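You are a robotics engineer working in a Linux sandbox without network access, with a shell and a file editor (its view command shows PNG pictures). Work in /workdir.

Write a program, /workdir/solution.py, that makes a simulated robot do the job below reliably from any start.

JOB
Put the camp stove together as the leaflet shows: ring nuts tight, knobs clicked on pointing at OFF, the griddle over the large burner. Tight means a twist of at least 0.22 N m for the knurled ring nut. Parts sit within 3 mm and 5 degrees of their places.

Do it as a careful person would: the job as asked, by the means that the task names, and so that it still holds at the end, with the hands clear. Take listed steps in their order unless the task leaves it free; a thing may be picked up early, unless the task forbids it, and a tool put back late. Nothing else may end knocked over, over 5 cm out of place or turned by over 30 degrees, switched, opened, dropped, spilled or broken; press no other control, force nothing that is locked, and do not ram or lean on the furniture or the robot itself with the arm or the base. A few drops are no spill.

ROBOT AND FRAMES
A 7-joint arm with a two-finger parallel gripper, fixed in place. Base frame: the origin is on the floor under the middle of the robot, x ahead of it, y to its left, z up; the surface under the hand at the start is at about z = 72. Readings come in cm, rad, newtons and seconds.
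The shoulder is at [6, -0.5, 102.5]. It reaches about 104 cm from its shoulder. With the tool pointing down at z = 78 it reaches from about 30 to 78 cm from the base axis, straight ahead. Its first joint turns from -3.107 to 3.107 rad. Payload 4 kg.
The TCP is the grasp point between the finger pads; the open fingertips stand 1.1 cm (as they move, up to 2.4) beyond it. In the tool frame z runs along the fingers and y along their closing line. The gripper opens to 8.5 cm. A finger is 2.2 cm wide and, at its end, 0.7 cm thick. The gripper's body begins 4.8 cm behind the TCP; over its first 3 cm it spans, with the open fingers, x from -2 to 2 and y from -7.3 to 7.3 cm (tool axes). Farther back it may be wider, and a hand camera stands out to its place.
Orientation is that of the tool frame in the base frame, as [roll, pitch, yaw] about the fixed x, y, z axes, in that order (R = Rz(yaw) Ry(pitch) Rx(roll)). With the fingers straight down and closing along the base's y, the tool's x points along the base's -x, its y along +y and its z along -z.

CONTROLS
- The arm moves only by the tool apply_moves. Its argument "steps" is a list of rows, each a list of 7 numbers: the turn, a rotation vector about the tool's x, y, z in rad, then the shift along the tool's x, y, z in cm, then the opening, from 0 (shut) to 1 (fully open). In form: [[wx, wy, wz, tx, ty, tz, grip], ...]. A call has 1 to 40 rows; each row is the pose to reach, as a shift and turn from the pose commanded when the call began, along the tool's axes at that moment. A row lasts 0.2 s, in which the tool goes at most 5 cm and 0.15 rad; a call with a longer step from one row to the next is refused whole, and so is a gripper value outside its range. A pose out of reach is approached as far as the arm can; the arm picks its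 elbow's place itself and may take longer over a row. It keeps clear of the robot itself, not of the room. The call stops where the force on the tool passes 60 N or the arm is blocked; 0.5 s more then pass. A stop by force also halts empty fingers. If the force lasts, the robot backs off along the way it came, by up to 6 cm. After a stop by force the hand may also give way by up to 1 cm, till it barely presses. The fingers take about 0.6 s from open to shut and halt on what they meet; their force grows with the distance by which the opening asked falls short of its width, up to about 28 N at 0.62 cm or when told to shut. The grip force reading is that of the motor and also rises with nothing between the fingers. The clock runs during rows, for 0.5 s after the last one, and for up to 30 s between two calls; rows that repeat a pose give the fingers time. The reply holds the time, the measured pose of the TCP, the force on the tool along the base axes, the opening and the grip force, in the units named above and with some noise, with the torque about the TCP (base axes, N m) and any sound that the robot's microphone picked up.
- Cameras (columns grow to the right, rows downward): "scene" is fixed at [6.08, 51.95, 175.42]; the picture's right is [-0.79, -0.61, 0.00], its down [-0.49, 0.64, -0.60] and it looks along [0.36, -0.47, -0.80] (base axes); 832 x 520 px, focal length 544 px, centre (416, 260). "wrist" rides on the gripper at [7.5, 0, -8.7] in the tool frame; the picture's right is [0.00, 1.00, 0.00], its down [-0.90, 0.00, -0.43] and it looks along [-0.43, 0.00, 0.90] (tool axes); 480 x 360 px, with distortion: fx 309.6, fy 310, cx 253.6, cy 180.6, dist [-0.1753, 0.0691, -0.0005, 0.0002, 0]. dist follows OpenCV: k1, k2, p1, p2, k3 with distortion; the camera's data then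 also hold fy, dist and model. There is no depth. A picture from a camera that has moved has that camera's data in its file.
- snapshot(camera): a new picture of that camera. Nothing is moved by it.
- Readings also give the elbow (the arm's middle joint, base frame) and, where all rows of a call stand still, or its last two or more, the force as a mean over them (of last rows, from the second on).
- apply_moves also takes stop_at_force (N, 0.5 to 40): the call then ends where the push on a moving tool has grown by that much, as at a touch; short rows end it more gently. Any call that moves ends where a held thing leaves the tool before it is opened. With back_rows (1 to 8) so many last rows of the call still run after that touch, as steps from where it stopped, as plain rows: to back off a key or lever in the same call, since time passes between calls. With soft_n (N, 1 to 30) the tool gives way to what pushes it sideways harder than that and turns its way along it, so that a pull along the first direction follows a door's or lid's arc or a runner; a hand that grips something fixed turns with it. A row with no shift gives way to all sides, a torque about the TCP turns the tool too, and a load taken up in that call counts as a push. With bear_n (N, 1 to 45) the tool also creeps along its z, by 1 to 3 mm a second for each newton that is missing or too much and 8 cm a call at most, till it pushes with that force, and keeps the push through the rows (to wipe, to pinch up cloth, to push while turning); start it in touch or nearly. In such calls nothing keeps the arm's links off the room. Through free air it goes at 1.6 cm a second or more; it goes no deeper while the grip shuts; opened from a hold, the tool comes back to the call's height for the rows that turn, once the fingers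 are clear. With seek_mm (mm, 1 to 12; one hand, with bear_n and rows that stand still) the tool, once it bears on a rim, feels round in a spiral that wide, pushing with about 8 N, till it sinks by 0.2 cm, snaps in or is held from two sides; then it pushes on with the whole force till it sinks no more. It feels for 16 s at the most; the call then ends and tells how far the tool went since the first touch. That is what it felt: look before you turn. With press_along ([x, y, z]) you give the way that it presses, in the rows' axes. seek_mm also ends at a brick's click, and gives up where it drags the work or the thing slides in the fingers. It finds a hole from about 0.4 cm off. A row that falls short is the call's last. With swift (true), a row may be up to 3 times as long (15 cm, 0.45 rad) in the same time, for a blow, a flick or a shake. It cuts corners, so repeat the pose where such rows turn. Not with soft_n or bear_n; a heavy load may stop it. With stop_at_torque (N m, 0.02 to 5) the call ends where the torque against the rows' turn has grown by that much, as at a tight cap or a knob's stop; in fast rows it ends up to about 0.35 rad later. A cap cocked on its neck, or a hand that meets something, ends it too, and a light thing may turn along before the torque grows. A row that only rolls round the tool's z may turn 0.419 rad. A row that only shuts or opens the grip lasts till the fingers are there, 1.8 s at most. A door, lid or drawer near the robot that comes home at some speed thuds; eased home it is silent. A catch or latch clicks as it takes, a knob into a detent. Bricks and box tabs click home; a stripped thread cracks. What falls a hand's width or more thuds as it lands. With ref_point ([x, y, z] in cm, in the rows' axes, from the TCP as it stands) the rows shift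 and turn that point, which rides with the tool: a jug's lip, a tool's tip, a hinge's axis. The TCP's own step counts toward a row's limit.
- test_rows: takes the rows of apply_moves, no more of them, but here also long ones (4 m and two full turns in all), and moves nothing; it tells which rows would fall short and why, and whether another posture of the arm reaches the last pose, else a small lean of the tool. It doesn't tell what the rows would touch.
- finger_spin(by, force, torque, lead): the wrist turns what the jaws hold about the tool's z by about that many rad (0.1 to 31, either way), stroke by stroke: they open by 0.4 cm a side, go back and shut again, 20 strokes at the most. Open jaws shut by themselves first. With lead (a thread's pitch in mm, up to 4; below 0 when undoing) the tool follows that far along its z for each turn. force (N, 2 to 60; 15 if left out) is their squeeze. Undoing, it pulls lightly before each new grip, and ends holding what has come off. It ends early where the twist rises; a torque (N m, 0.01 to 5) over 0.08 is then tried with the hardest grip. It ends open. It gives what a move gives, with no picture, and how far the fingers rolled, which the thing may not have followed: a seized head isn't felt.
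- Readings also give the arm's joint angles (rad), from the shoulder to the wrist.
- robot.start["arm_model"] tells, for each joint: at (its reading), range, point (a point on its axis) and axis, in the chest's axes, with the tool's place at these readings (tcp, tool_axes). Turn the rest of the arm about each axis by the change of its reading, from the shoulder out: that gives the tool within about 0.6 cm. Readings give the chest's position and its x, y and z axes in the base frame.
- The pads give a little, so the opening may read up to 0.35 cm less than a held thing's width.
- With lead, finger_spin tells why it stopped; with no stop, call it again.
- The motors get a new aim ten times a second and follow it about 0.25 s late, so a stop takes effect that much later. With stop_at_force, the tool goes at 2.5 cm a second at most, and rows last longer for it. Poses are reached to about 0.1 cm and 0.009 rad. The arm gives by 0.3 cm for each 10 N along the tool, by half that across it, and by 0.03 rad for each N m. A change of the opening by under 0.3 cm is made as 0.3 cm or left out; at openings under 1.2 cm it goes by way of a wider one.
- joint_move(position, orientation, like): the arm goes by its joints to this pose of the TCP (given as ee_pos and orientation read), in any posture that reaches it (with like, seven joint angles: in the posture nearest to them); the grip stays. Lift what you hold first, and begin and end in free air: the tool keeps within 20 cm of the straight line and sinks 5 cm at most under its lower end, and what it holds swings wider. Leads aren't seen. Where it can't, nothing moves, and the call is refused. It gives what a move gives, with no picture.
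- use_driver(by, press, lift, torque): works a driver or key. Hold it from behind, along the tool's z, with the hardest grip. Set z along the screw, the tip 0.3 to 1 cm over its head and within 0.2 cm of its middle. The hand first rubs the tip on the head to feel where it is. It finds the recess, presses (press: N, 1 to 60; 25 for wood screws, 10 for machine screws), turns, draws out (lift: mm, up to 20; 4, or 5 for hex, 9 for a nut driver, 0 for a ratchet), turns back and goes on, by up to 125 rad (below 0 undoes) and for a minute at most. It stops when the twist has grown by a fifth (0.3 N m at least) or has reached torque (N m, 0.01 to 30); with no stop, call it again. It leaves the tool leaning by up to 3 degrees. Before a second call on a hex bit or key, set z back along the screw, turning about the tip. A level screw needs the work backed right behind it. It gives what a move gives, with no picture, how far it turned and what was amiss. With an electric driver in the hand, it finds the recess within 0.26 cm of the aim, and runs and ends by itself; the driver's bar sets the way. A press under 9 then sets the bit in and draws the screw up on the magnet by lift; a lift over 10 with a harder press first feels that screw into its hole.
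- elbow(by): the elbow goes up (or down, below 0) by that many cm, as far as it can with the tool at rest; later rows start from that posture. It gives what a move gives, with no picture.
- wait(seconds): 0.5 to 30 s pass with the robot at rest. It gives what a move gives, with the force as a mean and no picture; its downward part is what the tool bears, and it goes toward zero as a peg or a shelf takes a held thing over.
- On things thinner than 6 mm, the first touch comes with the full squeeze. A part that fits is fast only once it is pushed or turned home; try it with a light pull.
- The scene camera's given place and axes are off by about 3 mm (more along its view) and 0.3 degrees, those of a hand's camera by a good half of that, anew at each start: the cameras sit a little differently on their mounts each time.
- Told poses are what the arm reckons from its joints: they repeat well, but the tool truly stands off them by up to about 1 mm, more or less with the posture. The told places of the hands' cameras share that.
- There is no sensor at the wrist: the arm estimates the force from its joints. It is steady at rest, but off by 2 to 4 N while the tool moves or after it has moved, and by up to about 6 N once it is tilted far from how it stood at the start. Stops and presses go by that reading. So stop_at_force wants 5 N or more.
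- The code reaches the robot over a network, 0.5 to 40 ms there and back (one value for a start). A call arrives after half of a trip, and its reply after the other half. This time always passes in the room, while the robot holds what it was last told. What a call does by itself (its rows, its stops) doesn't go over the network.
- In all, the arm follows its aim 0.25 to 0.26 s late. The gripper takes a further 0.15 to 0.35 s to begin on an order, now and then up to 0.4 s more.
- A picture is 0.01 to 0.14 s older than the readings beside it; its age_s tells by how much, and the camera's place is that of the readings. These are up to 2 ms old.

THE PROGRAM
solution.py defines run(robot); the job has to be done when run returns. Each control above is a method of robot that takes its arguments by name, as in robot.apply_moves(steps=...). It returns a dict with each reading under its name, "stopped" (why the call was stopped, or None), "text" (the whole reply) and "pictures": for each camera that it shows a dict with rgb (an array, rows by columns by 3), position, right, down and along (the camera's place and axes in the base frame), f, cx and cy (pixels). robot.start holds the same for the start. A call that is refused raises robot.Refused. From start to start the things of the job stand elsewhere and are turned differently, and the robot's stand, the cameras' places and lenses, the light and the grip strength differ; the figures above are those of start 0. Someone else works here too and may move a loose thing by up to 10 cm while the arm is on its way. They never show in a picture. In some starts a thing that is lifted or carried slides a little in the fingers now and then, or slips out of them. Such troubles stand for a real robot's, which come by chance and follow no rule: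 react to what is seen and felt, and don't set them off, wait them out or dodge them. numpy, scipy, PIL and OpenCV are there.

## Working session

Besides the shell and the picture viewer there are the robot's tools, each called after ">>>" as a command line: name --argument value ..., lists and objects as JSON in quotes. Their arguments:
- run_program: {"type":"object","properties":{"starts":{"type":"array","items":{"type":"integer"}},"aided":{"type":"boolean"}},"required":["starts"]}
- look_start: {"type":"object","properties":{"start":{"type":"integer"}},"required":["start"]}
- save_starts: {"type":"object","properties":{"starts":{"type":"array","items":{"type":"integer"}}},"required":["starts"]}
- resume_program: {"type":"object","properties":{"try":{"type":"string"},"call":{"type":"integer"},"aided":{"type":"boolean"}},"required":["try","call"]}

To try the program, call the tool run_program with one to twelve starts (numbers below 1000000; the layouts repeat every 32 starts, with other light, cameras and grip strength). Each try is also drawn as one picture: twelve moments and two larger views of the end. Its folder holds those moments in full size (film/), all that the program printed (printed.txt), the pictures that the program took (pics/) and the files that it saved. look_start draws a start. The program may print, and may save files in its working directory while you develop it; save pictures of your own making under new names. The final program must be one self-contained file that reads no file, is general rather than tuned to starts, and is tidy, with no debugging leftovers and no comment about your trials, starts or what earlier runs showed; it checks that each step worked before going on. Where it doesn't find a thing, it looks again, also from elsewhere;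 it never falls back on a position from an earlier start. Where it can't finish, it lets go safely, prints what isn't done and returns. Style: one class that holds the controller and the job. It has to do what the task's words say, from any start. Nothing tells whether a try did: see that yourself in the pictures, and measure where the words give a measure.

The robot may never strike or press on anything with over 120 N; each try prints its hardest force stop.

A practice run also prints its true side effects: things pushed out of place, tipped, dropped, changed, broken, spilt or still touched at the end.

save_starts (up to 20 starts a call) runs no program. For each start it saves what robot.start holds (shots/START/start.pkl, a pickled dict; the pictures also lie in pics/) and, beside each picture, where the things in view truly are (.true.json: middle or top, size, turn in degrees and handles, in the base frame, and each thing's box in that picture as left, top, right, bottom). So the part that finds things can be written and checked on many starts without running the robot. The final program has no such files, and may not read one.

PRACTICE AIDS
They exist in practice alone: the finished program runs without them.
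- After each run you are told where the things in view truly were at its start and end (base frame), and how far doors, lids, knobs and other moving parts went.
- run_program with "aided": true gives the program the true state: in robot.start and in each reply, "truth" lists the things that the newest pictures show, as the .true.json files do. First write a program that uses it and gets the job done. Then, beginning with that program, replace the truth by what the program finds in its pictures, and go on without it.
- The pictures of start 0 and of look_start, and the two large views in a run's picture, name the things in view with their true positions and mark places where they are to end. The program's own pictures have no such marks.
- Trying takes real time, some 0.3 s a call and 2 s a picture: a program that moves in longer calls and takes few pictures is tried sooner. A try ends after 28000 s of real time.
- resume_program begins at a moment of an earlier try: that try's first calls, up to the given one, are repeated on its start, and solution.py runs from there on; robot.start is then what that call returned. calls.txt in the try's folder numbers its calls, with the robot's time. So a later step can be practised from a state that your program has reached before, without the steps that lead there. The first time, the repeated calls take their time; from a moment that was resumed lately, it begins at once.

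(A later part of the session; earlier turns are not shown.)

```bash
cd /workdir; cat tools/ed.py tools/build.py tools/dbg.py tools/h.py tools/v.py tools/z.py tools/t10.py; ls tools runs shots tmp
```

```text
def sub(f,a,b):
    s=open(f).read(); assert s.count(a)==1,(f,a,s.count(a)); open(f,'w').write(s.replace(a,b))
def between(f,a,b,new):
    s=open(f).read(); assert s.count(a)==1,(f,a,s.count(a)); i=s.index(a); j=s.index(b,i) if b else len(s); open(f,'w').write(s[:i]+new+s[j:])
G,O,H,V,F,S,T,J=['/workdir/src/'+n+'.py' for n in '10_geometry 20_outlines 25_hand 30_vision 35_fixtures 40_space 45_steps 50_job'.split()]
D='/workdir/tools/dbg.py'
"""build.py [final | dbg | resume RUN STEP]"""
import sys, glob, pickle, base64
src=''.join(open(f).read() for f in sorted(glob.glob('/workdir/src/[0-8]*.py')))
mode=sys.argv[1] if len(sys.argv)>1 else 'dbg'
if mode!='final':
    dbg=open('/workdir/tools/dbg.py').read()
    if mode=='resume':
        n,state=pickle.load(open(f'/workdir/runs/{sys.argv[2]}/meta.pkl','rb'))['step'+sys.argv[3]]
        dbg=dbg.replace('_RESUME = None',f'_RESUME = ({n}, {base64.b64encode(state)!r}, {int(sys.argv[4]) if sys.argv[4:] else 99})'); print('resume at call',n)
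    import os
    src+=dbg+(open(os.environ['X']).read() if os.environ.get('X') else '')
compile(src,'solution.py','exec')
open('/workdir/solution.py','w').write(src)


# ================================================================== PRACTICE WRAPPER (not in the final file)
import pickle as _pk, time as _tm, io as _io, sys as _sys, base64 as _b64, traceback as _tb
np.set_printoptions(precision=2, suppress=True, linewidth=200)
_KINDS = {k.name: k for k in ROUND_KINDS + [SHORT_SHIELD, LONG_SHIELD]}
_G = SimpleNamespace(n=0, t=0.0, meta={}, job=None, truth=[], stack=[], fits=[])
_RESUME = None
_SKIP = False
class _P(_pk.Pickler):
    def persistent_id(self, o):
        return o.name if isinstance(o, SimpleNamespace) and any(o is k for k in _KINDS.values()) else None
class _U(_pk.Unpickler):
    def persistent_load(self, n): return _KINDS[n]
def _strip(p): return SimpleNamespace(**{k: v for k, v in vars(p).items() if k != 'views'})
def _state(j):
    d = {k: v for k, v in vars(j).items() if k not in ('robot', 'steps', 'survey')}
    d['shields'] = [_strip(p) for p in d['shields']]
    b = _io.BytesIO(); _P(b).dump(d); return b.getvalue()
_LOG = open('log.txt', 'w', buffering=1); _SHORT = []
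def _log(*a):
    print(f'[{_G.n:4d} {_G.t:6.1f}]', *a, file=_LOG)
    if a[0] in ('MISHAP in', 'CRASH', 'SKIP', 'REFUSED'): _SHORT.append(f'{_G.n} s{len(_G.job.fitted)} ' + ' '.join(map(str, a[:4]))[:110])
def _d(a, b):
    m = inverse(a) @ b
    return f'{m[:3,3]} {np.degrees(rotvec_of(m)).round(1)}'
class _Robot:
    def __init__(s, r): s.r = r; s.start = r.start; s.Refused = r.Refused
    def __getattr__(s, name):
        f = getattr(s.r, name)
        def call(**kw):
            try: r = f(**kw)
            except s.r.Refused as e:
                _log('REFUSED', name, str(e)[:200]); raise
            _G.n += 1; _G.t = r.get('time', _G.t)
            if name == 'snapshot':
                j = _G.job; _G.truth = r.get('truth') or []
                _G.meta[_G.n] = dict(tool=j.tool, width=j.width, mount=j.mount, where='/'.join(_G.stack), truth=_G.truth, state=_state(j) if j.leaflet is not None else None)
            else:
                st = r.get('stopped'); _G.last = r
                _G.meta.setdefault('calls', []).append((_G.n, name, '/'.join(_G.stack), r.get('ee_pos'), r.get('orientation'), r.get('joint angles'), r.get('ft_force'), st))
                if st and 'left the tool' in st: _log('SLIP', _G.job.held and _G.job.held.kind.name, 'tool', r['ee_pos'], 'since grip %.1f' % (_G.t - _G.grip[0]), 'moved', np.array(r['ee_pos']) - _G.grip[1])
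                if _G.job.held is None: _G.grip = _G.t, np.array(r['ee_pos'])
                if st and 'as much as was asked' not in st: _log('STOP', name, st[:260], 'w', r.get('width'), 'F', r.get('ft_force'))
                if r.get('heard'): _log('HEARD', r['heard'], '/'.join(_G.stack))
                if any('out of reach' in k for k in r): _log('OUT OF REACH', '/'.join(_G.stack), r['ee_pos'], r['joint angles'])
                if name == 'finger_spin': _log('spin', r.get('fingers rolled'), r['ee_pos'], r['torque'])
            return r
        return call
def _true(kind, pose):
    key = {'ring nut': 'nut', 'griddle': 'griddle'}.get(kind.name, kind.name)
    c = [t for t in _G.truth if key in t['name']]
    if not c: return ''
    t = min(c, key=lambda t: np.hypot(*(np.array(t['centre'][:2]) - pose[:2, 3])))
    return f"TRUE d{np.array(t['centre'])-carry(pose, UP*kind.height/2)} tilt {t['tilt']} yaw {t['yaw']}/{math.degrees(yaw_of(pose)):.0f}"
_fit = fit
def fit(views, outline, pose, *a, **k):
    f = _fit(views, outline, pose, *a, **k); f.start = pose; _G.fits.append(f); return f
def _fs(f): return f'm{f.match:.2f} s{f.seen:.2f} {_d(f.start, f.pose)}'
def _wrap(name, after=None):
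    f = getattr(StoveAssembler, name, None)
    if f is None: return
    def g(self, *a, **k):
        _G.stack.append(name); n0 = len(_G.fits); t0 = _tm.process_time()
        before = SimpleNamespace(held=None if self.held is None else self.held.pose, arg=getattr(a[0], 'pose', None) if a else None)
        try: r = f(self, *a, **k)
        except RuntimeError as e:
            if not getattr(e, 'told', 0): _log('MISHAP in', '/'.join(_G.stack), ':', e, '|', [_fs(x) for x in _G.fits[n0:][-2:]]); _log('   last', _G.last.get('stopped'), 'F', _G.last.get('ft_force'), 'T', _G.last.get('torque'), 'w', self.width, 'miss', _d(_G.goal, self.tool), 'q', self.joints); e.told = 1
            raise
        finally: _G.stack.pop()
        if after: after(self, a, r, _G.fits[n0:], before, _tm.process_time() - t0)
        return r
    setattr(StoveAssembler, name, g)
def _pol(p): v = to_polar(p); return f'r{v[0]:.0f} az{math.degrees(v[1]):.0f} roll{v[3]:.2f} lean{np.degrees(v[4:]).round()}'
def _survey(j, a, r, F, b, dt):
    _log('survey cpu %.0f' % dt, 'stove', j.stove[:3, 3], round(math.degrees(yaw_of(j.stove)), 1), 'mount', _d(np.eye(4), j.mount), 'rack', j.rack[:2, 3], round(math.degrees(yaw_of(j.rack))), 'leaflet', j.leaflet[:2, 3], round(math.degrees(yaw_of(j.leaflet))))
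    L = j.loose_parts(); _log('   ', len(L), [(p.kind.name, *p.pose[:2, 3].round(1).tolist()) for p in L])
_wrap('survey', _survey)
_wrap('find_furniture', lambda j, a, r, F, b, dt: _log('furniture', round(max(f.match for f in F[:8]), 2), round(max(f.match for f in F[8:]), 2)))
_wrap('calibrate', lambda j, a, r, F, b, dt: _log('calibrate', [round(f.match, 2) for f in F[-3:]]))
_wrap('plan', lambda j, a, r, F, b, dt: _log('  plan', _pol(a[0].pose @ r.pose), 'room %.2f' % clearance(a[0].pose @ r.pose, hand_spheres(r.opening), j.solids([a[0]])), 'cpu %.1f' % dt))
_wrap('confirm', lambda j, a, r, F, b, dt: _log('  confirm', f'm{F[0].match:.2f} s{F[0].seen:.2f}', _d(b.arg, a[0].pose), _true(a[0].kind, a[0].pose)))
_wrap('measure_shield', lambda j, a, r, F, b, dt: _log('  shield', _pol(j.tool), _fs(F[-1]), _d(b.arg, a[0].pose), _true(a[0].kind, a[0].pose)))
_wrap('pick', lambda j, a, r, F, b, dt: _log('  picked w', j.width, [round(f.match, 2) for f in F[-2:]], 'vs plan', _d(j.held.grasp.held, j.held.pose), 'free', _d(j.held.pose, getattr(j.held, 'seen', j.held.pose))))
_wrap('check_hold', lambda j, a, r, F, b, dt: _log('  hold', 'SLID' if not alike(j.held.pose, b.held, 1e-3, 1) else '', ' | '.join(f'm{f.match:.2f}'  for f in F), _d(b.held, j.held.pose) if j.held.pose is not b.held else '', 'w', j.width, _true(j.held.kind, j.tool @ j.held.pose)))
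_wrap('follow_stove', lambda j, a, r, F, b, dt: _log('  follow', _pol(j.tool), ' | '.join(_fs(f) for f in F[-2:])))
_wrap('press_down', lambda j, a, r, F, b, dt: _log('  press', a[1], 'gap %.2f' % r[0], 'xy', (j.tool - a[0])[:2, 3], 'stopped' if r[1]['stopped'] else 'no stop', r[1]['ft_force']))
_wrap('check_seat', lambda j, a, r, F, b, dt: _log('  seat', ' | '.join(_fs(f) for f in F[-3:]), _true(a[0].kind, a[1])))
for _n in ('put_on', 'tighten', 'recover', 'find', 'look_at', 'sweep', 'set_down', 'find_stray', 'find_again', 'unwind', 'lower', 'snap_on'): _wrap(_n)
_send = StoveAssembler.send
def _sd(self, poses, **k): _G.goal = poses[-1]; return _send(self, poses, **k)
StoveAssembler.send = _sd
_fit_part = StoveAssembler.fit_part
def _fp(self, step):
    _log('STEP', len(self.fitted), step.kind.name)
    _G.meta[f'step{len(self.fitted)}'] = (_G.n, _state(self)); _pk.dump(_G.meta, open('meta.pkl', 'wb'))
    try: return _fit_part(self, step)
    except RuntimeError as e:
        if not _SKIP: raise
        _log('SKIP', step.kind.name, e); self.fitted.append(SimpleNamespace(kind=step.kind, pose=self.stove @ step.seat))
StoveAssembler.fit_part = _fp
def run(robot):
    j = _G.job = StoveAssembler(_Robot(robot))
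    if _RESUME:
        _G.n = _RESUME[0]; vars(j).update(_U(_io.BytesIO(_b64.b64decode(_RESUME[1]))).load())
        j.survey = lambda: None
        global leaflet_steps
        rest = leaflet_steps()[len(j.fitted):][:_RESUME[2]]; leaflet_steps = lambda: rest
    try: j.run()
    except Exception: _log('CRASH', _tb.format_exc()[-90:]); _tb.print_exc(file=_LOG)
    _log('END fitted', len(j.fitted), 'cpu %.0f' % _tm.process_time())
    print(*_SHORT[:5], f'fitted {len(j.fitted)}, {len(_SHORT)} notes', sep='\n')
    _pk.dump(_G.meta, open('meta.pkl', 'wb'))
import sys, glob, pickle, json, time
sys.path.insert(0,'/workdir/tools')
exec(''.join(open(f).read() for f in sorted(glob.glob('/workdir/src/[0-8]*.py'))))
from mont import mont
np.set_printoptions(precision=2,suppress=True,linewidth=170)
def rec(run,n): return pickle.load(open(glob.glob(f'{run}/v_{n:03d}_*.pkl')[0],'rb'))
def loadv(run,n,mount=np.eye(4)):
    r=rec(run,n); v=make_view(r['pic'],mount); v.r=r; v.raw=r['pic']['rgb']
    v.tool=shift(*r['p']); v.tool[:3,:3]=r['R']
    if 'dist' in r['pic']:
        for h in finger_hulls(r['width']): blank_out(v,carry(v.tool,h))
    return v
def truth(s): return json.load(open(f'/workdir/shots/{s%32}/pics/000_scene.true.json'))['things']
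def show(v,items=(),scale=2,mask=False,texts=()):
    im=cv2.resize(v.raw[...,::-1],None,fx=scale,fy=scale,interpolation=cv2.INTER_CUBIC)
    if mask:
        m=cv2.resize(v.clear,None,fx=scale,fy=scale)<.5; im[m,0]=200
    for o in items:
        vis=((v.pose[:3,3]-o[:,:3])*o[:,6:]).sum(1)>0
        for u in (project(v,o[vis,:3])+.5)*scale-.5:
            if np.all(np.abs(u)<1e4): cv2.circle(im,(int(u[0]*16),int(u[1]*16)),12,(255,0,255),-1,cv2.LINE_AA,4)
    for p,t in texts:
        u=project(v,p)*scale; cv2.putText(im,t,(int(u[0]),int(u[1])),0,.45,(0,255,255),1)
    return im
import io as _io, functools, os
KINDS={k.name:k for k in ROUND_KINDS+[SHORT_SHIELD,LONG_SHIELD]}
class _U(pickle.Unpickler):
    def persistent_load(self,n): return KINDS[n]
@functools.lru_cache(None)
def metas(run):
    m=pickle.load(open(f'/workdir/runs/{run}/meta.pkl','rb'))
    keys=sorted(k for k in m if isinstance(k,int))
    fs=sorted((f for f in glob.glob(f'/workdir/runs/{run}/pics/*.png') if not os.path.basename(f).startswith('000_')),key=lambda f:int(os.path.basename(f).split('_')[0]))
    for k,f in zip(keys,fs[-len(keys):]): m[k]['file']=f
    return {k:m[k] for k in keys}
class Fake:
    start=dict(ee_pos=[43,0,110],orientation=[PI,0,0],width=8.5,**{'joint angles':[0]*7})
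def load(run,n,mount=None):
    m=metas(run)[n]; pic=json.load(open(m['file'][:-3]+'json')); pic['rgb']=cv2.imread(m['file'])[...,::-1]
    wrist='dist' in pic
    v=make_view(pic,(m['mount'] if mount is None else mount) if wrist else np.eye(4)); v.raw=pic['rgb']; v.tool=m['tool']; v.m=m; v.n=n; v.pic=pic
    if wrist:
        for h in finger_hulls(m['width']): blank_out(v,carry(v.tool,h))
    v.job=StoveAssembler(Fake())
    if m['state']: vars(v.job).update(_U(_io.BytesIO(m['state'])).load())
    return v
def label(im,t):
    im=np.ascontiguousarray(im); cv2.putText(im,t,(4,16),0,.55,(0,255,255),1); return im
# v.py cols scale run:n ...   shows pictures with the model drawn in
exec(open('/workdir/tools/h.py').read())
ims=[]
for a in sys.argv[3:]:
    run,ns=a.split(':')
    for n in ns.split(','):
        n=max(k for k in metas(run) if k<=int(n)); v=load(run,int(n)); j=v.job; items=[]
        if os.environ.get('O','1')=='1':
            items=[placed(p.pose,p.kind.outline) for p in j.loose_parts()+j.shields]
            if j.held is not None: items.append(placed(v.tool@j.held.pose,j.held.kind.outline))
        ims.append(label(show(v,items,float(sys.argv[2])),f"{run[4:]} {n} {v.m['where']}"))
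mont(ims,'/workdir/tmp/a.png',int(sys.argv[1]),1)
# z.py cols zoom half run:n[@u,v] ...  crops
exec(open('/workdir/tools/h.py').read())
ims=[]; z=float(sys.argv[2]); h=int(sys.argv[3])
for a in sys.argv[4:]:
    a,_,at=a.partition('@'); run,ns=a.split(':')
    for n in ns.split(','):
        n=max(k for k in metas(run) if k<=int(n)); v=load(run,n); j=v.job; items=[]
        if os.environ.get('O','1')=='1' and j.held is not None: items.append(placed(v.tool@j.held.pose,j.held.kind.outline))
        u,w=map(int,at.split(',')) if at else (253,220)
        im=show(v,items,z); im=cv2.copyMakeBorder(im,*[int(h*z)]*4,0)[int(w*z):int((w+2*h)*z),int(u*z):int((u+2*h)*z)]
        ims.append(label(im,f"{run[4:]} {n}"))
mont(ims,'/workdir/tmp/a.png',int(sys.argv[1]),1)
# offline feasibility over all layouts, from the true places
exec(open('tools/h.py').read())
def world(s):
    T=truth(s); j=StoveAssembler(Fake()); b=T[0]
    j.stove=standing(*b['centre'][:2],77,math.radians(b['yaw']))@shift(y=-.6)
    j.leaflet=shift(300,300,72)
    for t in T[1:]:
        k=[k for k in KINDS.values() if k.name in t['name']][0]
        yaw=math.radians(t['yaw']+{SUPPORT.name:45,GRIDDLE.name:90,KNOB.name:90}.get(k.name,0))
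        p=SimpleNamespace(kind=k,pose=standing(*t['centre'][:2],73 if k.family=='shield' else 72,yaw),weight=1.)
        (j.shields if k.family=='shield' else j.sightings).append(p)
        if k is LONG_SHIELD: L=p.pose
    S=[p for p in j.shields if p.kind is SHORT_SHIELD][0]
    if (inverse(L)@S.pose)[1,3]>0: L=L@turn(z=PI)
    j.rack=L@shift(0,-2.1,-1)
    return j
if __name__=='__main__':
  for s in (map(int,sys.argv[1:]) if sys.argv[1:] else range(32)):
    j=world(s)
    for st in leaflet_steps():
        c=[p for p in j.loose_parts()+j.shields if p.kind is st.kind]
        if c:
            p=c[0]
            try:
                g=j.plan(p,st); P=p.pose@g.pose; v=to_polar(P)
                poses,costs=j.placings(st,j.stove@st.seat,g.held,g.opening)
                c0=pose_costs(P[None],g.opening,j.solids([p]),72)[0]
                if c0>.9 or costs.min()>.9 or g.cost>1.3: print(s,st.kind.name,'r%.0f roll %.1f'%(v[0],v[3]),np.degrees(v[4:]).round(),'cost grasp %.1f pick %.1f place %.1f'%(g.cost,c0,costs.min()))
            except RuntimeError as e: print(s,'FAIL',e,p.pose[:2,3], (inverse(j.rack)@p.pose)[:2,3])
            j.forget(p) if p.kind.family!='shield' else None; j.shields=[q for q in j.shields if q is not p]
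        j.fitted.append(SimpleNamespace(kind=st.kind,pose=j.stove@st.seat@turn(z=st.yaws[0])))
runs:
002_start1
004_start3
005_start3
006_start3
007_start3
008_start3
009_start0
009_start1
009_start10
009_start13
009_start16
009_start19
009_start20
009_start28
009_start30
009_start4
009_start5
009_start9
010_start0
010_start12
010_start19
010_start25
010_start4
011_start0
011_start12
011_start19
011_start25
011_start4
011_start8
012_start19
013_start19
014_start19
015_start0
016_start0
017_start0
018_start32
018_start36
018_start40
018_start41
018_start51
018_start57
019_start32

shots:
0
1
10
11
12
13
14
15
16
17
18
19
2
20
21
22
23
24
25
26
27
28
29
3
30
31
4
5
6
7
8
9

tmp:
a.png
b.png
c.png
cal.pkl
cal3.npy
m0.png
m1.png
m2.png
m3.png
o.txt
src_bak1
x1.py

tools:
base.py
build.py
c1.py
cal1.py
dbg.py
ed.py
ex1.py
ex2.py
ex3.py
ex4.py
ex5.py
ex6.py
geo.py
h.py
handbox.py
k1.py
lay.py
meas1.py
meas2.py
meas3.py
mont.py
r1.py
r2.py
r3.py
t1.py
t10.py
t11.py
t12.py
t13.py
t14.py
t2.py
t3.py
t4.py
t5.py
t6.py
t7.py
t8.py
t9.py
v.py
x_probe.py
x_sup.py
z.py
```

View /workdir/start0/pics/000_scene.png

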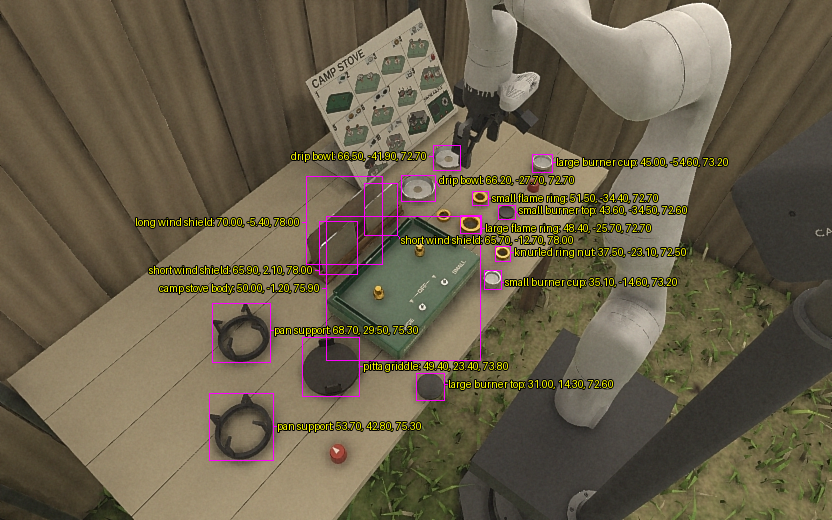

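```bash
cd /workdir; cat tools/x_sup.py; grep -n "" runs/018_start36/log.txt | sed -n 1,140p | cut -c1-210
```

```text
def _fp2(self, step):
    part = self.find(SUPPORT)
    def tips(x, z, pitch, yaw0=0.0, w=0.45, op=2.4):
        return [grasp_of(carry(turn(z=yaw), np.array([x, 0, z])), 0.0, w, op, yaw + yaw0, math.radians(pitch)) for yaw in ALL_YAWS[::6]]
    def two(z, pitch=0):
        return [grasp_of(carry(turn(z=yaw + PI / 4), np.array([-3.5, 0, z])), 0.0, 7.6, 8.5, yaw + PI / 4, math.radians(pitch)) for yaw in ALL_YAWS[::6]]
    V = dict(A=tips(-4.35, 4.8, 0), B=tips(-4.2, 5.5, 0), C=tips(-4.15, 6.0, 0), D=tips(-4.3, 5.4, 20), E=tips(-4.3, 5.4, 40), E2=tips(-4.1, 5.0, 40),
             F=tips(4.5, 5.5, 45), G=two(3.5), G2=two(5.0), H=tips(-4.12, 5.8, 0, PI / 2, 2.0, 3.0))
    global grasps_for
    for name, G in V.items():
        grasps_for = lambda part: G
        try:
            self.failed = []
            self.pick(part); goal = part.pose @ self.held.grasp.pose
            self.move(lifted(self.aim, [6.0])[0], 2.0); out = []
            for _ in range(3):
                self.look()
                t = min((t for t in _G.truth if 'support' in t['name']), key=lambda t: np.hypot(*(np.array(t['centre'][:2]) - part.pose[:2, 3])))
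                out.append(t['tilt']); self.read(self.robot.wait(seconds=6))
            print(name, out, self.width, _pol(goal))
            self.press_down(goal, 6.0, 0.1); self.let_go(); self.move(backed(self.aim, [6.0])[0])
            part.pose = shift(*t['centre'][:2], 72) @ turn(z=yaw_of(part.pose)); v = self.look_at(part.pose[:3, 3], 30, 0, 0)
            part = min((p for p in self.note_parts(v) if p.kind is SUPPORT), key=lambda p: apart(p.pose, part.pose)); self.forget(part)
        except RuntimeError as e:
            print(name, e); self.recover()
StoveAssembler.fit_part = _fp2
1:[  29   44.3] furniture 0.55 0.56
2:[  41   69.6] calibrate [0.74, 0.9, 0.9]
3:[  41   69.6] survey cpu 18 stove [41.78 41.76 77.  ] -44.8 mount [ 0.04 -0.12  0.38] [-0.3  0.1 -0.1] rack [52.7  55.63] -45 leaflet [91.29 33.92] -46
4:[  41   69.6]     15 [('ring nut', 49.3, 19.5), ('large flame ring', 55.6, 9.7), ('knob', 12.7, 53.0), ('small burner top', 66.6, 34.6), ('large burner top', 12.2, 71.7), ('griddle', 26.6, 65.7), ('drip bowl'
5:[  41   69.6] STEP 0 drip bowl
6:[  41   69.6]   plan r74 az17 roll1.01 lean[-22.   0.] room 5.00 cpu 0.4
7:[  43   86.6]   confirm m0.90 s0.99 [0.24 0.   0.  ] [0. 0. 0.] TRUE d[-0.1  -0.03  0.  ] tilt 0 yaw 5.0/0
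8:[  43   86.6]   plan r75 az18 roll0.87 lean[-22.   0.] room 5.00 cpu 0.4
9:[  45   88.8] MISHAP in pick/confirm : the drip bowl is not where it was | ['m0.09 s0.76 [0.02 0.07 0.  ] [0. 0. 0.]']
10:[  45   88.8]    last None F [0.2, -0.1, 1.8] T [-0.03, 0.18, 0.17] w 1.24 miss [-0.   -0.01  0.05] [ 0.  -0.2 -0.1] q [0.384, 1.145, -0.106, 0.899, 0.48, 0.892, 0.496]
11:[  46   90.4]   plan r66 az4 roll0.85 lean[-22.  -0.] room 3.07 cpu 0.3
12:[  48   93.0]   confirm m0.90 s0.98 [ 0.11 -0.1   0.  ] [0. 0. 0.] TRUE d[-0.06 -0.05  0.  ] tilt 0 yaw 97.0/0
13:[  48   93.0]   plan r67 az4 roll0.72 lean[-22.   0.] room 3.61 cpu 0.3
14:[  50   95.2]   confirm m0.89 s0.84 [0.03 0.04 0.  ] [0. 0. 0.] TRUE d[-0.09 -0.09  0.  ] tilt 0 yaw 97.0/0
15:[  55  100.9]   picked w 0.4 [0.83, 0.83] vs plan [ 0.08  0.01 -0.01] [-0.1  0.7  1.1] free [ 0.   -0.01 -0.01] [-0.1  0.1 -0. ]
16:[  57  109.2]   hold SLID m0.63 | m0.87 [-0.01 -0.03 -0.29] [ 1.1  1.4 -0. ] w 0.4 TRUE d[0.07 0.14 0.04] tilt 3 yaw 52.0/-45
17:[  57  109.2]   follow r60 az62 roll-1.10 lean[-22.  -0.] m0.72 s0.35 [ 0.07 -0.07 -0.02] [0.  0.  0.2] | m0.93 s1.00 [0.01 0.   0.  ] [ 0.  0. -0.]
18:[  59  110.7]   hold  m0.92 | m0.92  w 0.4 TRUE d[0.03 0.11 0.06] tilt 1 yaw 52.0/-45
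19:[  61  114.3]   press 6.0 gap 1.28 xy [-0.16 -0.23] stopped [-0.1, 3.8, 1.6]
20:[  64  116.2]   hold SLID m0.91 | m0.90 [-0.03  0.09 -0.11] [2.  0.8 0.4] w 0.4 TRUE d[-0.    0.06  0.06] tilt 3 yaw 52.0/-45
21:[  66  117.2]   hold  m0.94 | m0.94  w 0.4 TRUE d[0.06 0.09 0.02] tilt 1 yaw 52.0/-45
22:[  68  119.9]   press 6.0 gap 2.73 xy [-0.7  -1.56] stopped [-0.3, 0.0, 1.6]
23:[  71  121.6]   hold SLID m0.94 | m0.94 [0.05 0.03 0.2 ] [-1.3 -1.5  0.1] w 0.4 TRUE d[-0.05  0.08 -0.06] tilt 2 yaw 52.0/-45
24:[  73  122.5]   hold  m0.94 | m0.94  w 0.4 TRUE d[-0.05  0.01 -0.02] tilt 0 yaw 52.0/-45
25:[  75  125.0]   press 6.0 gap 2.83 xy [-0.43 -0.76] stopped [-0.8, -0.4, 1.5]
26:[  78  126.7]   hold  m0.94 | m0.94  w 0.4 TRUE d[-0.    0.09  0.02] tilt 0 yaw 52.0/-45
27:[  80  129.1]   press 6.0 gap 2.87 xy [-0.29 -0.62] stopped [-0.2, 0.2, -0.1]
28:[  83  130.8]   hold  m0.93 | m0.93  w 0.36 TRUE d[-0.06  0.   -0.07] tilt 1 yaw 52.0/-45
29:[  85  133.4]   press 6.0 gap 2.77 xy [-0.47 -0.83] stopped [-0.7, 1.0, 1.5]
30:[  88  135.1]   hold  m0.94 | m0.94  w 0.36 TRUE d[-0.01  0.1  -0.05] tilt 1 yaw 52.0/-45
31:[  90  137.6]   press 6.0 gap 2.83 xy [-0.37 -0.6 ] stopped [0.7, 0.2, 1.8]
32:[  91  138.5] MISHAP in put_on/lower : the drip bowl does not go home | ['m0.94 s0.66 [-36.38  13.94  90.16] [ 44.6  17.9 -42.1]', 'm0.94 s0.66 [-36.38  13.94  90.16] [ 44.6  17.9 -42.1]']
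33:[  91  138.5]    last None F [0.4, 1.7, -0.9] T [-0.32, 0.0, -0.13] w 0.36 miss [-0.    0.   -0.03] [ 0.1 -0.   0. ] q [1.129, 1.276, 0.105, 0.393, 0.084, 1.838, -1.091]
34:[  95  151.3]   press 6.0 gap -0.02 xy [0.01 0.04] no stop [0.5, 0.1, 2.1]
35:[ 105  171.7]   plan r64 az16 roll-0.93 lean[22.  0.] room 4.48 cpu 0.6
36:[ 107  176.5]   confirm m0.90 s0.99 [ 0.08 -0.    0.  ] [0. 0. 0.] TRUE d[-0.02 -0.02  0.  ] tilt 0 yaw 81.0/0
37:[ 107  176.5]   plan r65 az16 roll-0.80 lean[22.  0.] room 4.01 cpu 0.5
38:[ 109  179.1]   confirm m0.86 s0.85 [ 0.02 -0.    0.  ] [0. 0. 0.] TRUE d[-0.04 -0.02  0.  ] tilt 0 yaw 81.0/0
39:[ 114  184.8]   picked w 0.32 [0.87, 0.87] vs plan [ 0.08 -0.03  0.  ] [ 0.1  0.5 -1.1] free [-0.   -0.02  0.02] [-0.1  0.1 -0. ]
40:[ 116  193.0]   hold SLID m0.58 | m0.87 [-0.03  0.01 -0.25] [-2.7  1.4 -0.1] w 0.32 TRUE d[-0.06 -0.03  0.03] tilt 3 yaw 36.0/-45
41:[ 116  193.0]   follow r57 az63 roll-2.38 lean[22. -1.] m0.79 s0.25 [-0.11  0.06  0.01] [0.  0.  0.2] | m0.94 s1.00 [0.03 0.03 0.  ] [ 0.  0. -0.]
42:[ 118  194.5]   hold  m0.90 | m0.90  w 0.32 TRUE d[-0.07 -0.04  0.02] tilt 1 yaw 36.0/-45
43:[ 120  199.7]   press 6.0 gap -0.11 xy [-0.02 -0.02] stopped [1.4, 0.6, 1.9]
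44:[ 123  202.6]   seat m0.81 s0.89 [-0.03 -0.03 -0.01] [0.2 0.1 0. ] TRUE d[-0.07  0.   -0.  ] tilt 0 yaw 36.0/-45
45:[ 123  202.6] STEP 1 drip bowl
46:[ 123  202.6]   plan r73 az10 roll-1.09 lean[22. -0.] room 5.00 cpu 0.6
47:[ 125  207.0]   confirm m0.91 s0.99 [ 0.07 -0.04  0.  ] [0. 0. 0.] TRUE d[-0.05 -0.04  0.  ] tilt 0 yaw 5.0/0
48:[ 125  207.0]   plan r74 az9 roll-0.82 lean[22.  0.] room 5.00 cpu 0.4
49:[ 127  209.1]   confirm m0.89 s0.97 [-0.03  0.03  0.  ] [0. 0. 0.] TRUE d[-0.02 -0.07  0.  ] tilt 0 yaw 5.0/0
50:[ 127  209.1]   plan r74 az9 roll-0.82 lean[22.  0.] room 5.00 cpu 0.4
51:[ 129  211.3]   confirm m0.87 s0.85 [ 0.08 -0.03  0.  ] [0. 0. 0.] TRUE d[-0.1  -0.04  0.  ] tilt 0 yaw 5.0/0
52:[ 134  217.0]   picked w 0.28 [0.84, 0.85] vs plan [ 0.05  0.03 -0.15] [0.1 1.  0.2] free [-0.    0.01 -0.  ] [0.1 0.2 0.1]
53:[ 136  222.7]   hold SLID m0.44 | m0.83 [ 0.01  0.02 -0.5 ] [-3.4  1.6 -0.4] w 0.24 TRUE d[ 0.06 -0.18  0.21] tilt 5 yaw 36.0/30
54:[ 136  222.7]   follow r50 az42 roll-0.86 lean[22. -1.] m0.71 s0.56 [-0.07 -0.06 -0.01] [0.  0.  0.2] | m0.94 s1.00 [-0.03  0.04  0.  ] [ 0.  0. -0.]
55:[ 138  224.2]   hold  m0.87 | m0.87  w 0.24 TRUE d[-0.05 -0.14  0.17] tilt 1 yaw 36.0/30
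56:[ 140  229.2]   press 6.0 gap -0.23 xy [-0.01  0.04] no stop [-0.5, -0.3, 3.9]
57:[ 143  232.3]   seat m0.84 s0.89 [-0.06 -0.05 -0.01] [ 0.2  0.1 -0. ] TRUE d[-0.05 -0.09 -0.  ] tilt 0 yaw 36.0/30
58:[ 143  232.3] STEP 2 ring nut
59:[ 143  232.3]   plan r48 az24 roll-0.69 lean[-0. -0.] room 2.31 cpu 0.2
60:[ 145  234.4]   confirm m0.77 s1.00 [0.   0.03 0.  ] [0. 0. 0.] TRUE d[ 0.01 -0.01 -0.05] tilt 0 yaw 78.0/0
61:[ 145  234.4]   plan r48 az24 roll-0.69 lean[-0. -0.] room 2.30 cpu 0.2
62:[ 147  236.9]   confirm m0.83 s1.00 [ 0.07 -0.03  0.  ] [0. 0. 0.] TRUE d[-0.05  0.01 -0.05] tilt 0 yaw 78.0/0
63:[ 152  242.6]   picked w 3.4 [0.76, 0.77] vs plan [-0.02  0.01  0.03] [0.1 0.5 0. ] free [ 0.   -0.01  0.01] [-0.3  0.1 -0. ]
64:[ 154  247.9]   hold  m0.79 | m0.77  w 3.4 TRUE d[-0.07 -0.04 -0.05] tilt 0 yaw 123.0/45
65:[ 154  247.9]   follow r56 az57 roll-0.47 lean[ 0. -1.] m0.73 s0.44 [ 0.05  0.03 -0.  ] [ 0.   0.  -0.1] | m0.70 s1.00 [-0.    0.02  0.  ] [ 0.  0. -0.]
66:[ 156  249.4]   hold  m0.73 | m0.72  w 3.4 TRUE d[-0.06 -0.1  -0.  ] tilt 0 yaw 123.0/45
67:[ 158  252.8]   press 6.0 gap 0.90 xy [-0.01  0.06] stopped [0.3, 1.9, 1.8]
68:[ 161  318.1] spin 15.359 [37.66, 47.96, 80.43] [-0.11, 0.16, -0.09]
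69:[ 162  378.2] spin 12.566 [37.61, 47.92, 80.2] [-0.1, -0.09, 0.14]
70:[ 163  444.0] STOP finger_spin the twist at the wrist rose to the torque asked for w 4.88 F [0.1, 0.6, 0.5]
71:[ 163  444.0] spin 10.088 [37.69, 47.91, 79.98] [-0.2, 0.14, -0.13]
72:[ 165  445.8]   seat m0.77 s1.00 [-0.02  0.   -0.06] [ 0.  -0.3  0. ] TRUE d[-0.05 -0.02 -0.05] tilt 0 yaw 114.0/45
73:[ 165  445.8] STEP 3 ring nut
74:[ 165  445.8]   plan r61 az28 roll-0.49 lean[-0.  0.] room 1.99 cpu 0.3
75:[ 167  449.1]   confirm m0.82 s1.00 [0.05 0.04 0.  ] [0. 0. 0.] TRUE d[-21.74  19.07   5.25] tilt 0 yaw 114.0/0
76:[ 167  449.1]   plan r61 az28 roll-0.49 lean[-0.  0.] room 1.99 cpu 0.3
77:[ 169  451.6]   confirm m0.84 s1.00 [ 0.02 -0.    0.  ] [0. 0. 0.] TRUE d[-0.06 -0.02 -0.05] tilt 0 yaw 36.0/0
78:[ 174  457.3]   picked w 3.36 [0.82, 0.84] vs plan [-0.   -0.01  0.  ] [ 0.1  0.1 -4.6] free [0.03 0.01 0.04] [ 0.3 -0.1  0. ]
79:[ 176  461.3]   hold  m0.85 | m0.85  w 3.36 TRUE d[ 0.01 -0.01  0.04] tilt 0 yaw 56.0/15
80:[ 176  461.3]   follow r55 az43 roll-0.40 lean[ 0. -0.] m0.60 s0.39 [-0.11  0.07 -0.  ] [0.  0.  0.1] | m0.66 s1.00 [-0.04  0.01  0.  ] [ 0.  0. -0.]
81:[ 178  462.8]   hold  m0.80 | m0.80  w 3.36 TRUE d[-0.05 -0.07  0.  ] tilt 0 yaw 56.0/15
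82:[ 180  466.5]   press 6.0 gap 0.87 xy [0.01 0.01] stopped [0.1, 0.4, 1.5]
83:[ 183  532.2] spin 15.533 [47.82, 37.82, 80.42] [-0.12, -0.12, -0.1]
84:[ 184  592.0] spin 12.566 [47.83, 37.81, 80.18] [-0.14, 0.19, 0.1]
85:[ 185  656.2] STOP finger_spin the twist at the wrist rose to the torque asked for w 4.92 F [-1.3, 1.0, 1.0]
86:[ 185  656.2] spin 9.652 [47.89, 37.77, 79.97] [-0.32, -0.08, -0.11]
87:[ 187  657.9]   seat m0.79 s1.00 [-0.   -0.   -0.06] [ 0.  -0.1 -0. ] TRUE d[-0.03  0.02 -0.05] tilt 0 yaw 41.0/15
88:[ 187  657.9] STEP 4 large burner cup
89:[ 187  657.9]   plan r41 az42 roll-0.21 lean[-0.  0.] room 1.71 cpu 0.3
90:[ 189  660.2]   confirm m0.89 s1.00 [0.09 0.02 0.  ] [0. 0. 0.] TRUE d[ 0.01  0.02 -0.05] tilt 0 yaw 140.0/0
91:[ 189  660.2]   plan r41 az42 roll-0.21 lean[-0.  0.] room 1.64 cpu 0.2
92:[ 191  662.4]   confirm m0.85 s1.00 [0.06 0.01 0.  ] [0. 0. 0.] TRUE d[-0.05  0.01 -0.05] tilt 0 yaw 140.0/0
93:[ 196  668.3]   picked w 5.2 [0.81, 0.81] vs plan [ 0.02 -0.05 -0.04] [-0.7  0.2 -0.2] free [-0.02 -0.02 -0.03] [-0.4  0.1  0. ]
94:[ 198  672.6]   hold  m0.80 | m0.80  w 5.2 TRUE d[-0.02 -0.07 -0.05] tilt 0 yaw 155.0/15
95:[ 198  672.6]   follow r55 az57 roll-0.20 lean[ 0. -0.] m0.66 s0.32 [-0.12  0.05  0.01] [0.  0.  0.2] | m0.62 s1.00 [-0.01  0.    0.  ] [ 0.  0. -0.]
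96:[ 200  674.3]   hold  m0.80 | m0.68  w 5.2 TRUE d[-0.04 -0.01 -0.03] tilt 0 yaw 155.0/15
97:[ 202  678.4]   press 6.0 gap 0.04 xy [0.05 0.05] stopped [-0.4, 0.6, 1.3]
98:[ 205  681.2]   seat m0.84 s1.00 [ 0.02 -0.04  0.01] [ 0.5 -0.3 -0. ] TRUE d[-0.03 -0.01 -0.  ] tilt 1 yaw 155.0/15
99:[ 205  681.2] STEP 5 small burner cup
100:[ 205  681.2]   plan r75 az35 roll0.71 lean[ -0. -15.] room 1.65 cpu 0.1
101:[ 207  684.5]   confirm m0.87 s1.00 [-0.03  0.11  0.  ] [0. 0. 0.] TRUE d[ 0.01 -0.04 -0.05] tilt 0 yaw -79.0/0
102:[ 207  684.5]   plan r75 az35 roll0.70 lean[ -0. -15.] room 1.55 cpu 0.1
103:[ 209  686.5]   confirm m0.83 s1.00 [0.03 0.03 0.  ] [0. 0. 0.] TRUE d[-0.02 -0.06 -0.05] tilt 0 yaw -79.0/0
104:[ 214  692.2]   picked w 3.8 [0.8, 0.8] vs plan [ 0.06  0.07 -0.06] [ 0.1  0.2 -0.2] free [0.   0.   0.01] [-0.  -0.1 -0. ]
105:[ 216  696.5]   hold  m0.74 | m0.55  w 3.8 TRUE d[ 0.   -0.07 -0.  ] tilt 0 yaw -79.0/-0
106:[ 216  696.5]   follow r54 az41 roll0.60 lean[ -0. -15.] m0.56 s0.61 [ 0.04  0.03 -0.  ] [ 0.   0.  -0.4] | m0.80 s1.00 [-0.03  0.01  0.  ] [ 0.  0. -0.]
107:[ 218  698.2]   hold  m0.72 | m0.51  w 3.8 TRUE d[-0.01 -0.14  0.04] tilt 0 yaw -79.0/-0
108:[ 220  702.5]   press 6.0 gap 0.03 xy [0.01 0.05] stopped [-1.5, 1.1, 1.6]
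109:[ 223  705.1]   seat m0.81 s1.00 [ 0.01 -0.03 -0.  ] [-0.   0.1 -0. ] TRUE d[-0.03 -0.07 -0.  ] tilt 0 yaw -79.0/0
110:[ 223  705.1] STEP 6 large flame ring
111:[ 223  705.1]   plan r51 az11 roll0.59 lean[-0.  0.] room 3.17 cpu 0.2
112:[ 225  707.7]   confirm m0.87 s1.00 [0.05 0.04 0.  ] [0. 0. 0.] TRUE d[-0.04 -0.06 -0.05] tilt 0 yaw -115.0/0
113:[ 225  707.7]   plan r51 az11 roll0.59 lean[-0. -0.] room 3.02 cpu 0.2
114:[ 227  709.9]   confirm m0.80 s1.00 [0.05 0.01 0.  ] [0. 0. 0.] TRUE d[-0.08 -0.07 -0.05] tilt 0 yaw -115.0/0
115:[ 232  715.6]   picked w 5.12 [0.85, 0.85] vs plan [-0.   -0.07  0.  ] [ 0.1 -0.   3.4] free [0. 0. 0.] [ 0.1 -0.   0. ]
116:[ 234  721.0]   hold  m0.93 | m0.93  w 5.12 TRUE d[-0.01 -0.06 -0.07] tilt 0 yaw -74.0/45
117:[ 234  721.0]   follow r55 az55 roll0.55 lean[-0.  0.] m0.57 s0.45 [ 0.05 -0.16 -0.  ] [0.  0.  0.1] | m0.86 s1.00 [ 0.03 -0.06  0.  ] [ 0.  0. -0.]
118:[ 236  722.7]   hold  m0.81 | m0.81  w 5.12 TRUE d[-0.03 -0.13 -0.03] tilt 0 yaw -74.0/45
119:[ 238  726.3]   press 6.0 gap 0.06 xy [-0.04  0.02] stopped [-0.8, -0.2, 2.0]
120:[ 241  729.1]   seat m0.86 s1.00 [-0.05 -0.    0.02] [-0. -0.  0.] TRUE d[-0.02 -0.03 -0.  ] tilt 1 yaw -75.0/45
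121:[ 241  729.1] STEP 7 small flame ring
122:[ 241  729.1]   plan r56 az22 roll0.40 lean[-0.  0.] room 4.84 cpu 0.2
123:[ 243  732.0]   confirm m0.84 s1.00 [ 0.02 -0.02  0.  ] [0. 0. 0.] TRUE d[-0.    0.03 -0.05] tilt 0 yaw -70.0/0
124:[ 243  732.0]   plan r56 az22 roll0.40 lean[-0.  0.] room 4.87 cpu 0.2
125:[ 245  734.1]   confirm m0.85 s1.00 [0.03 0.04 0.  ] [0. 0. 0.] TRUE d[-0.04 -0.02 -0.05] tilt 0 yaw -70.0/0
126:[ 250  739.8]   picked w 3.8 [0.78, 0.8] vs plan [-0.02 -0.07  0.01] [-0.2  0.1 -4.6] free [0.03 0.02 0.05] [-0.5 -0.  -0. ]
127:[ 252  743.2]   hold  m0.89 | m0.89  w 3.76 TRUE d[ 0.05 -0.06  0.06] tilt 1 yaw -51.0/15
128:[ 252  743.2]   follow r55 az41 roll0.41 lean[ 0. -0.] m0.62 s0.51 [ 0.03 -0.03 -0.01] [ 0.   0.  -0.4] | m0.85 s1.00 [ 0.02 -0.06  0.  ] [ 0.  0. -0.]
129:[ 254  744.8]   hold  m0.84 | m0.88  w 3.76 TRUE d[-0.01  0.02 -0.  ] tilt 1 yaw -51.0/15
130:[ 256  748.8]   press 6.0 gap 0.00 xy [-0.02 -0.02] stopped [0.4, 0.6, 2.0]
131:[ 259  751.7]   seat m0.83 s1.00 [-0.03 -0.02  0.04] [-0.2  0.2  0. ] TRUE d[-0.02 -0.09 -0.  ] tilt 1 yaw -51.0/15
132:[ 259  751.7] STEP 8 large burner top
133:[ 259  751.7]   plan r72 az85 roll0.35 lean[-0. -8.] room 4.50 cpu 0.1
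134:[ 261  755.2]   confirm m0.61 s1.00 [-0.07  0.15  0.  ] [0. 0. 0.] TRUE d[ 0.03  0.08 -0.05] tilt 0 yaw 90.0/0
135:[ 261  755.2]   plan r72 az85 roll0.35 lean[-0. -8.] room 4.61 cpu 0.1
136:[ 263  757.1]   confirm m0.84 s1.00 [-0.04 -0.01  0.  ] [0. 0. 0.] TRUE d[ 0.07  0.09 -0.05] tilt 0 yaw 90.0/0
137:[ 268  762.8]   picked w 5.36 [0.86, 0.87] vs plan [ 0.07  0.   -0.14] [0.4 0.1 0.1] free [-0.    0.01  0.02] [ 1.  -0.1 -0. ]
138:[ 270  768.5]   hold  m0.79 | m0.78  w 5.36 TRUE d[0.01 0.05 0.05] tilt 0 yaw 60.0/-30
139:[ 270  768.5]   follow r55 az56 roll0.34 lean[ 0. -8.] m0.73 s0.44 [ 0.08 -0.14 -0.  ] [0.  0.  0.1] | m0.79 s0.79 [ 0.03 -0.09  0.  ] [ 0.  0. -0.]
140:[ 272  770.1]   hold  m0.83 | m0.84  w 5.36 TRUE d[-0.05 -0.   -0.02] tilt 0 yaw 60.0/-30
```

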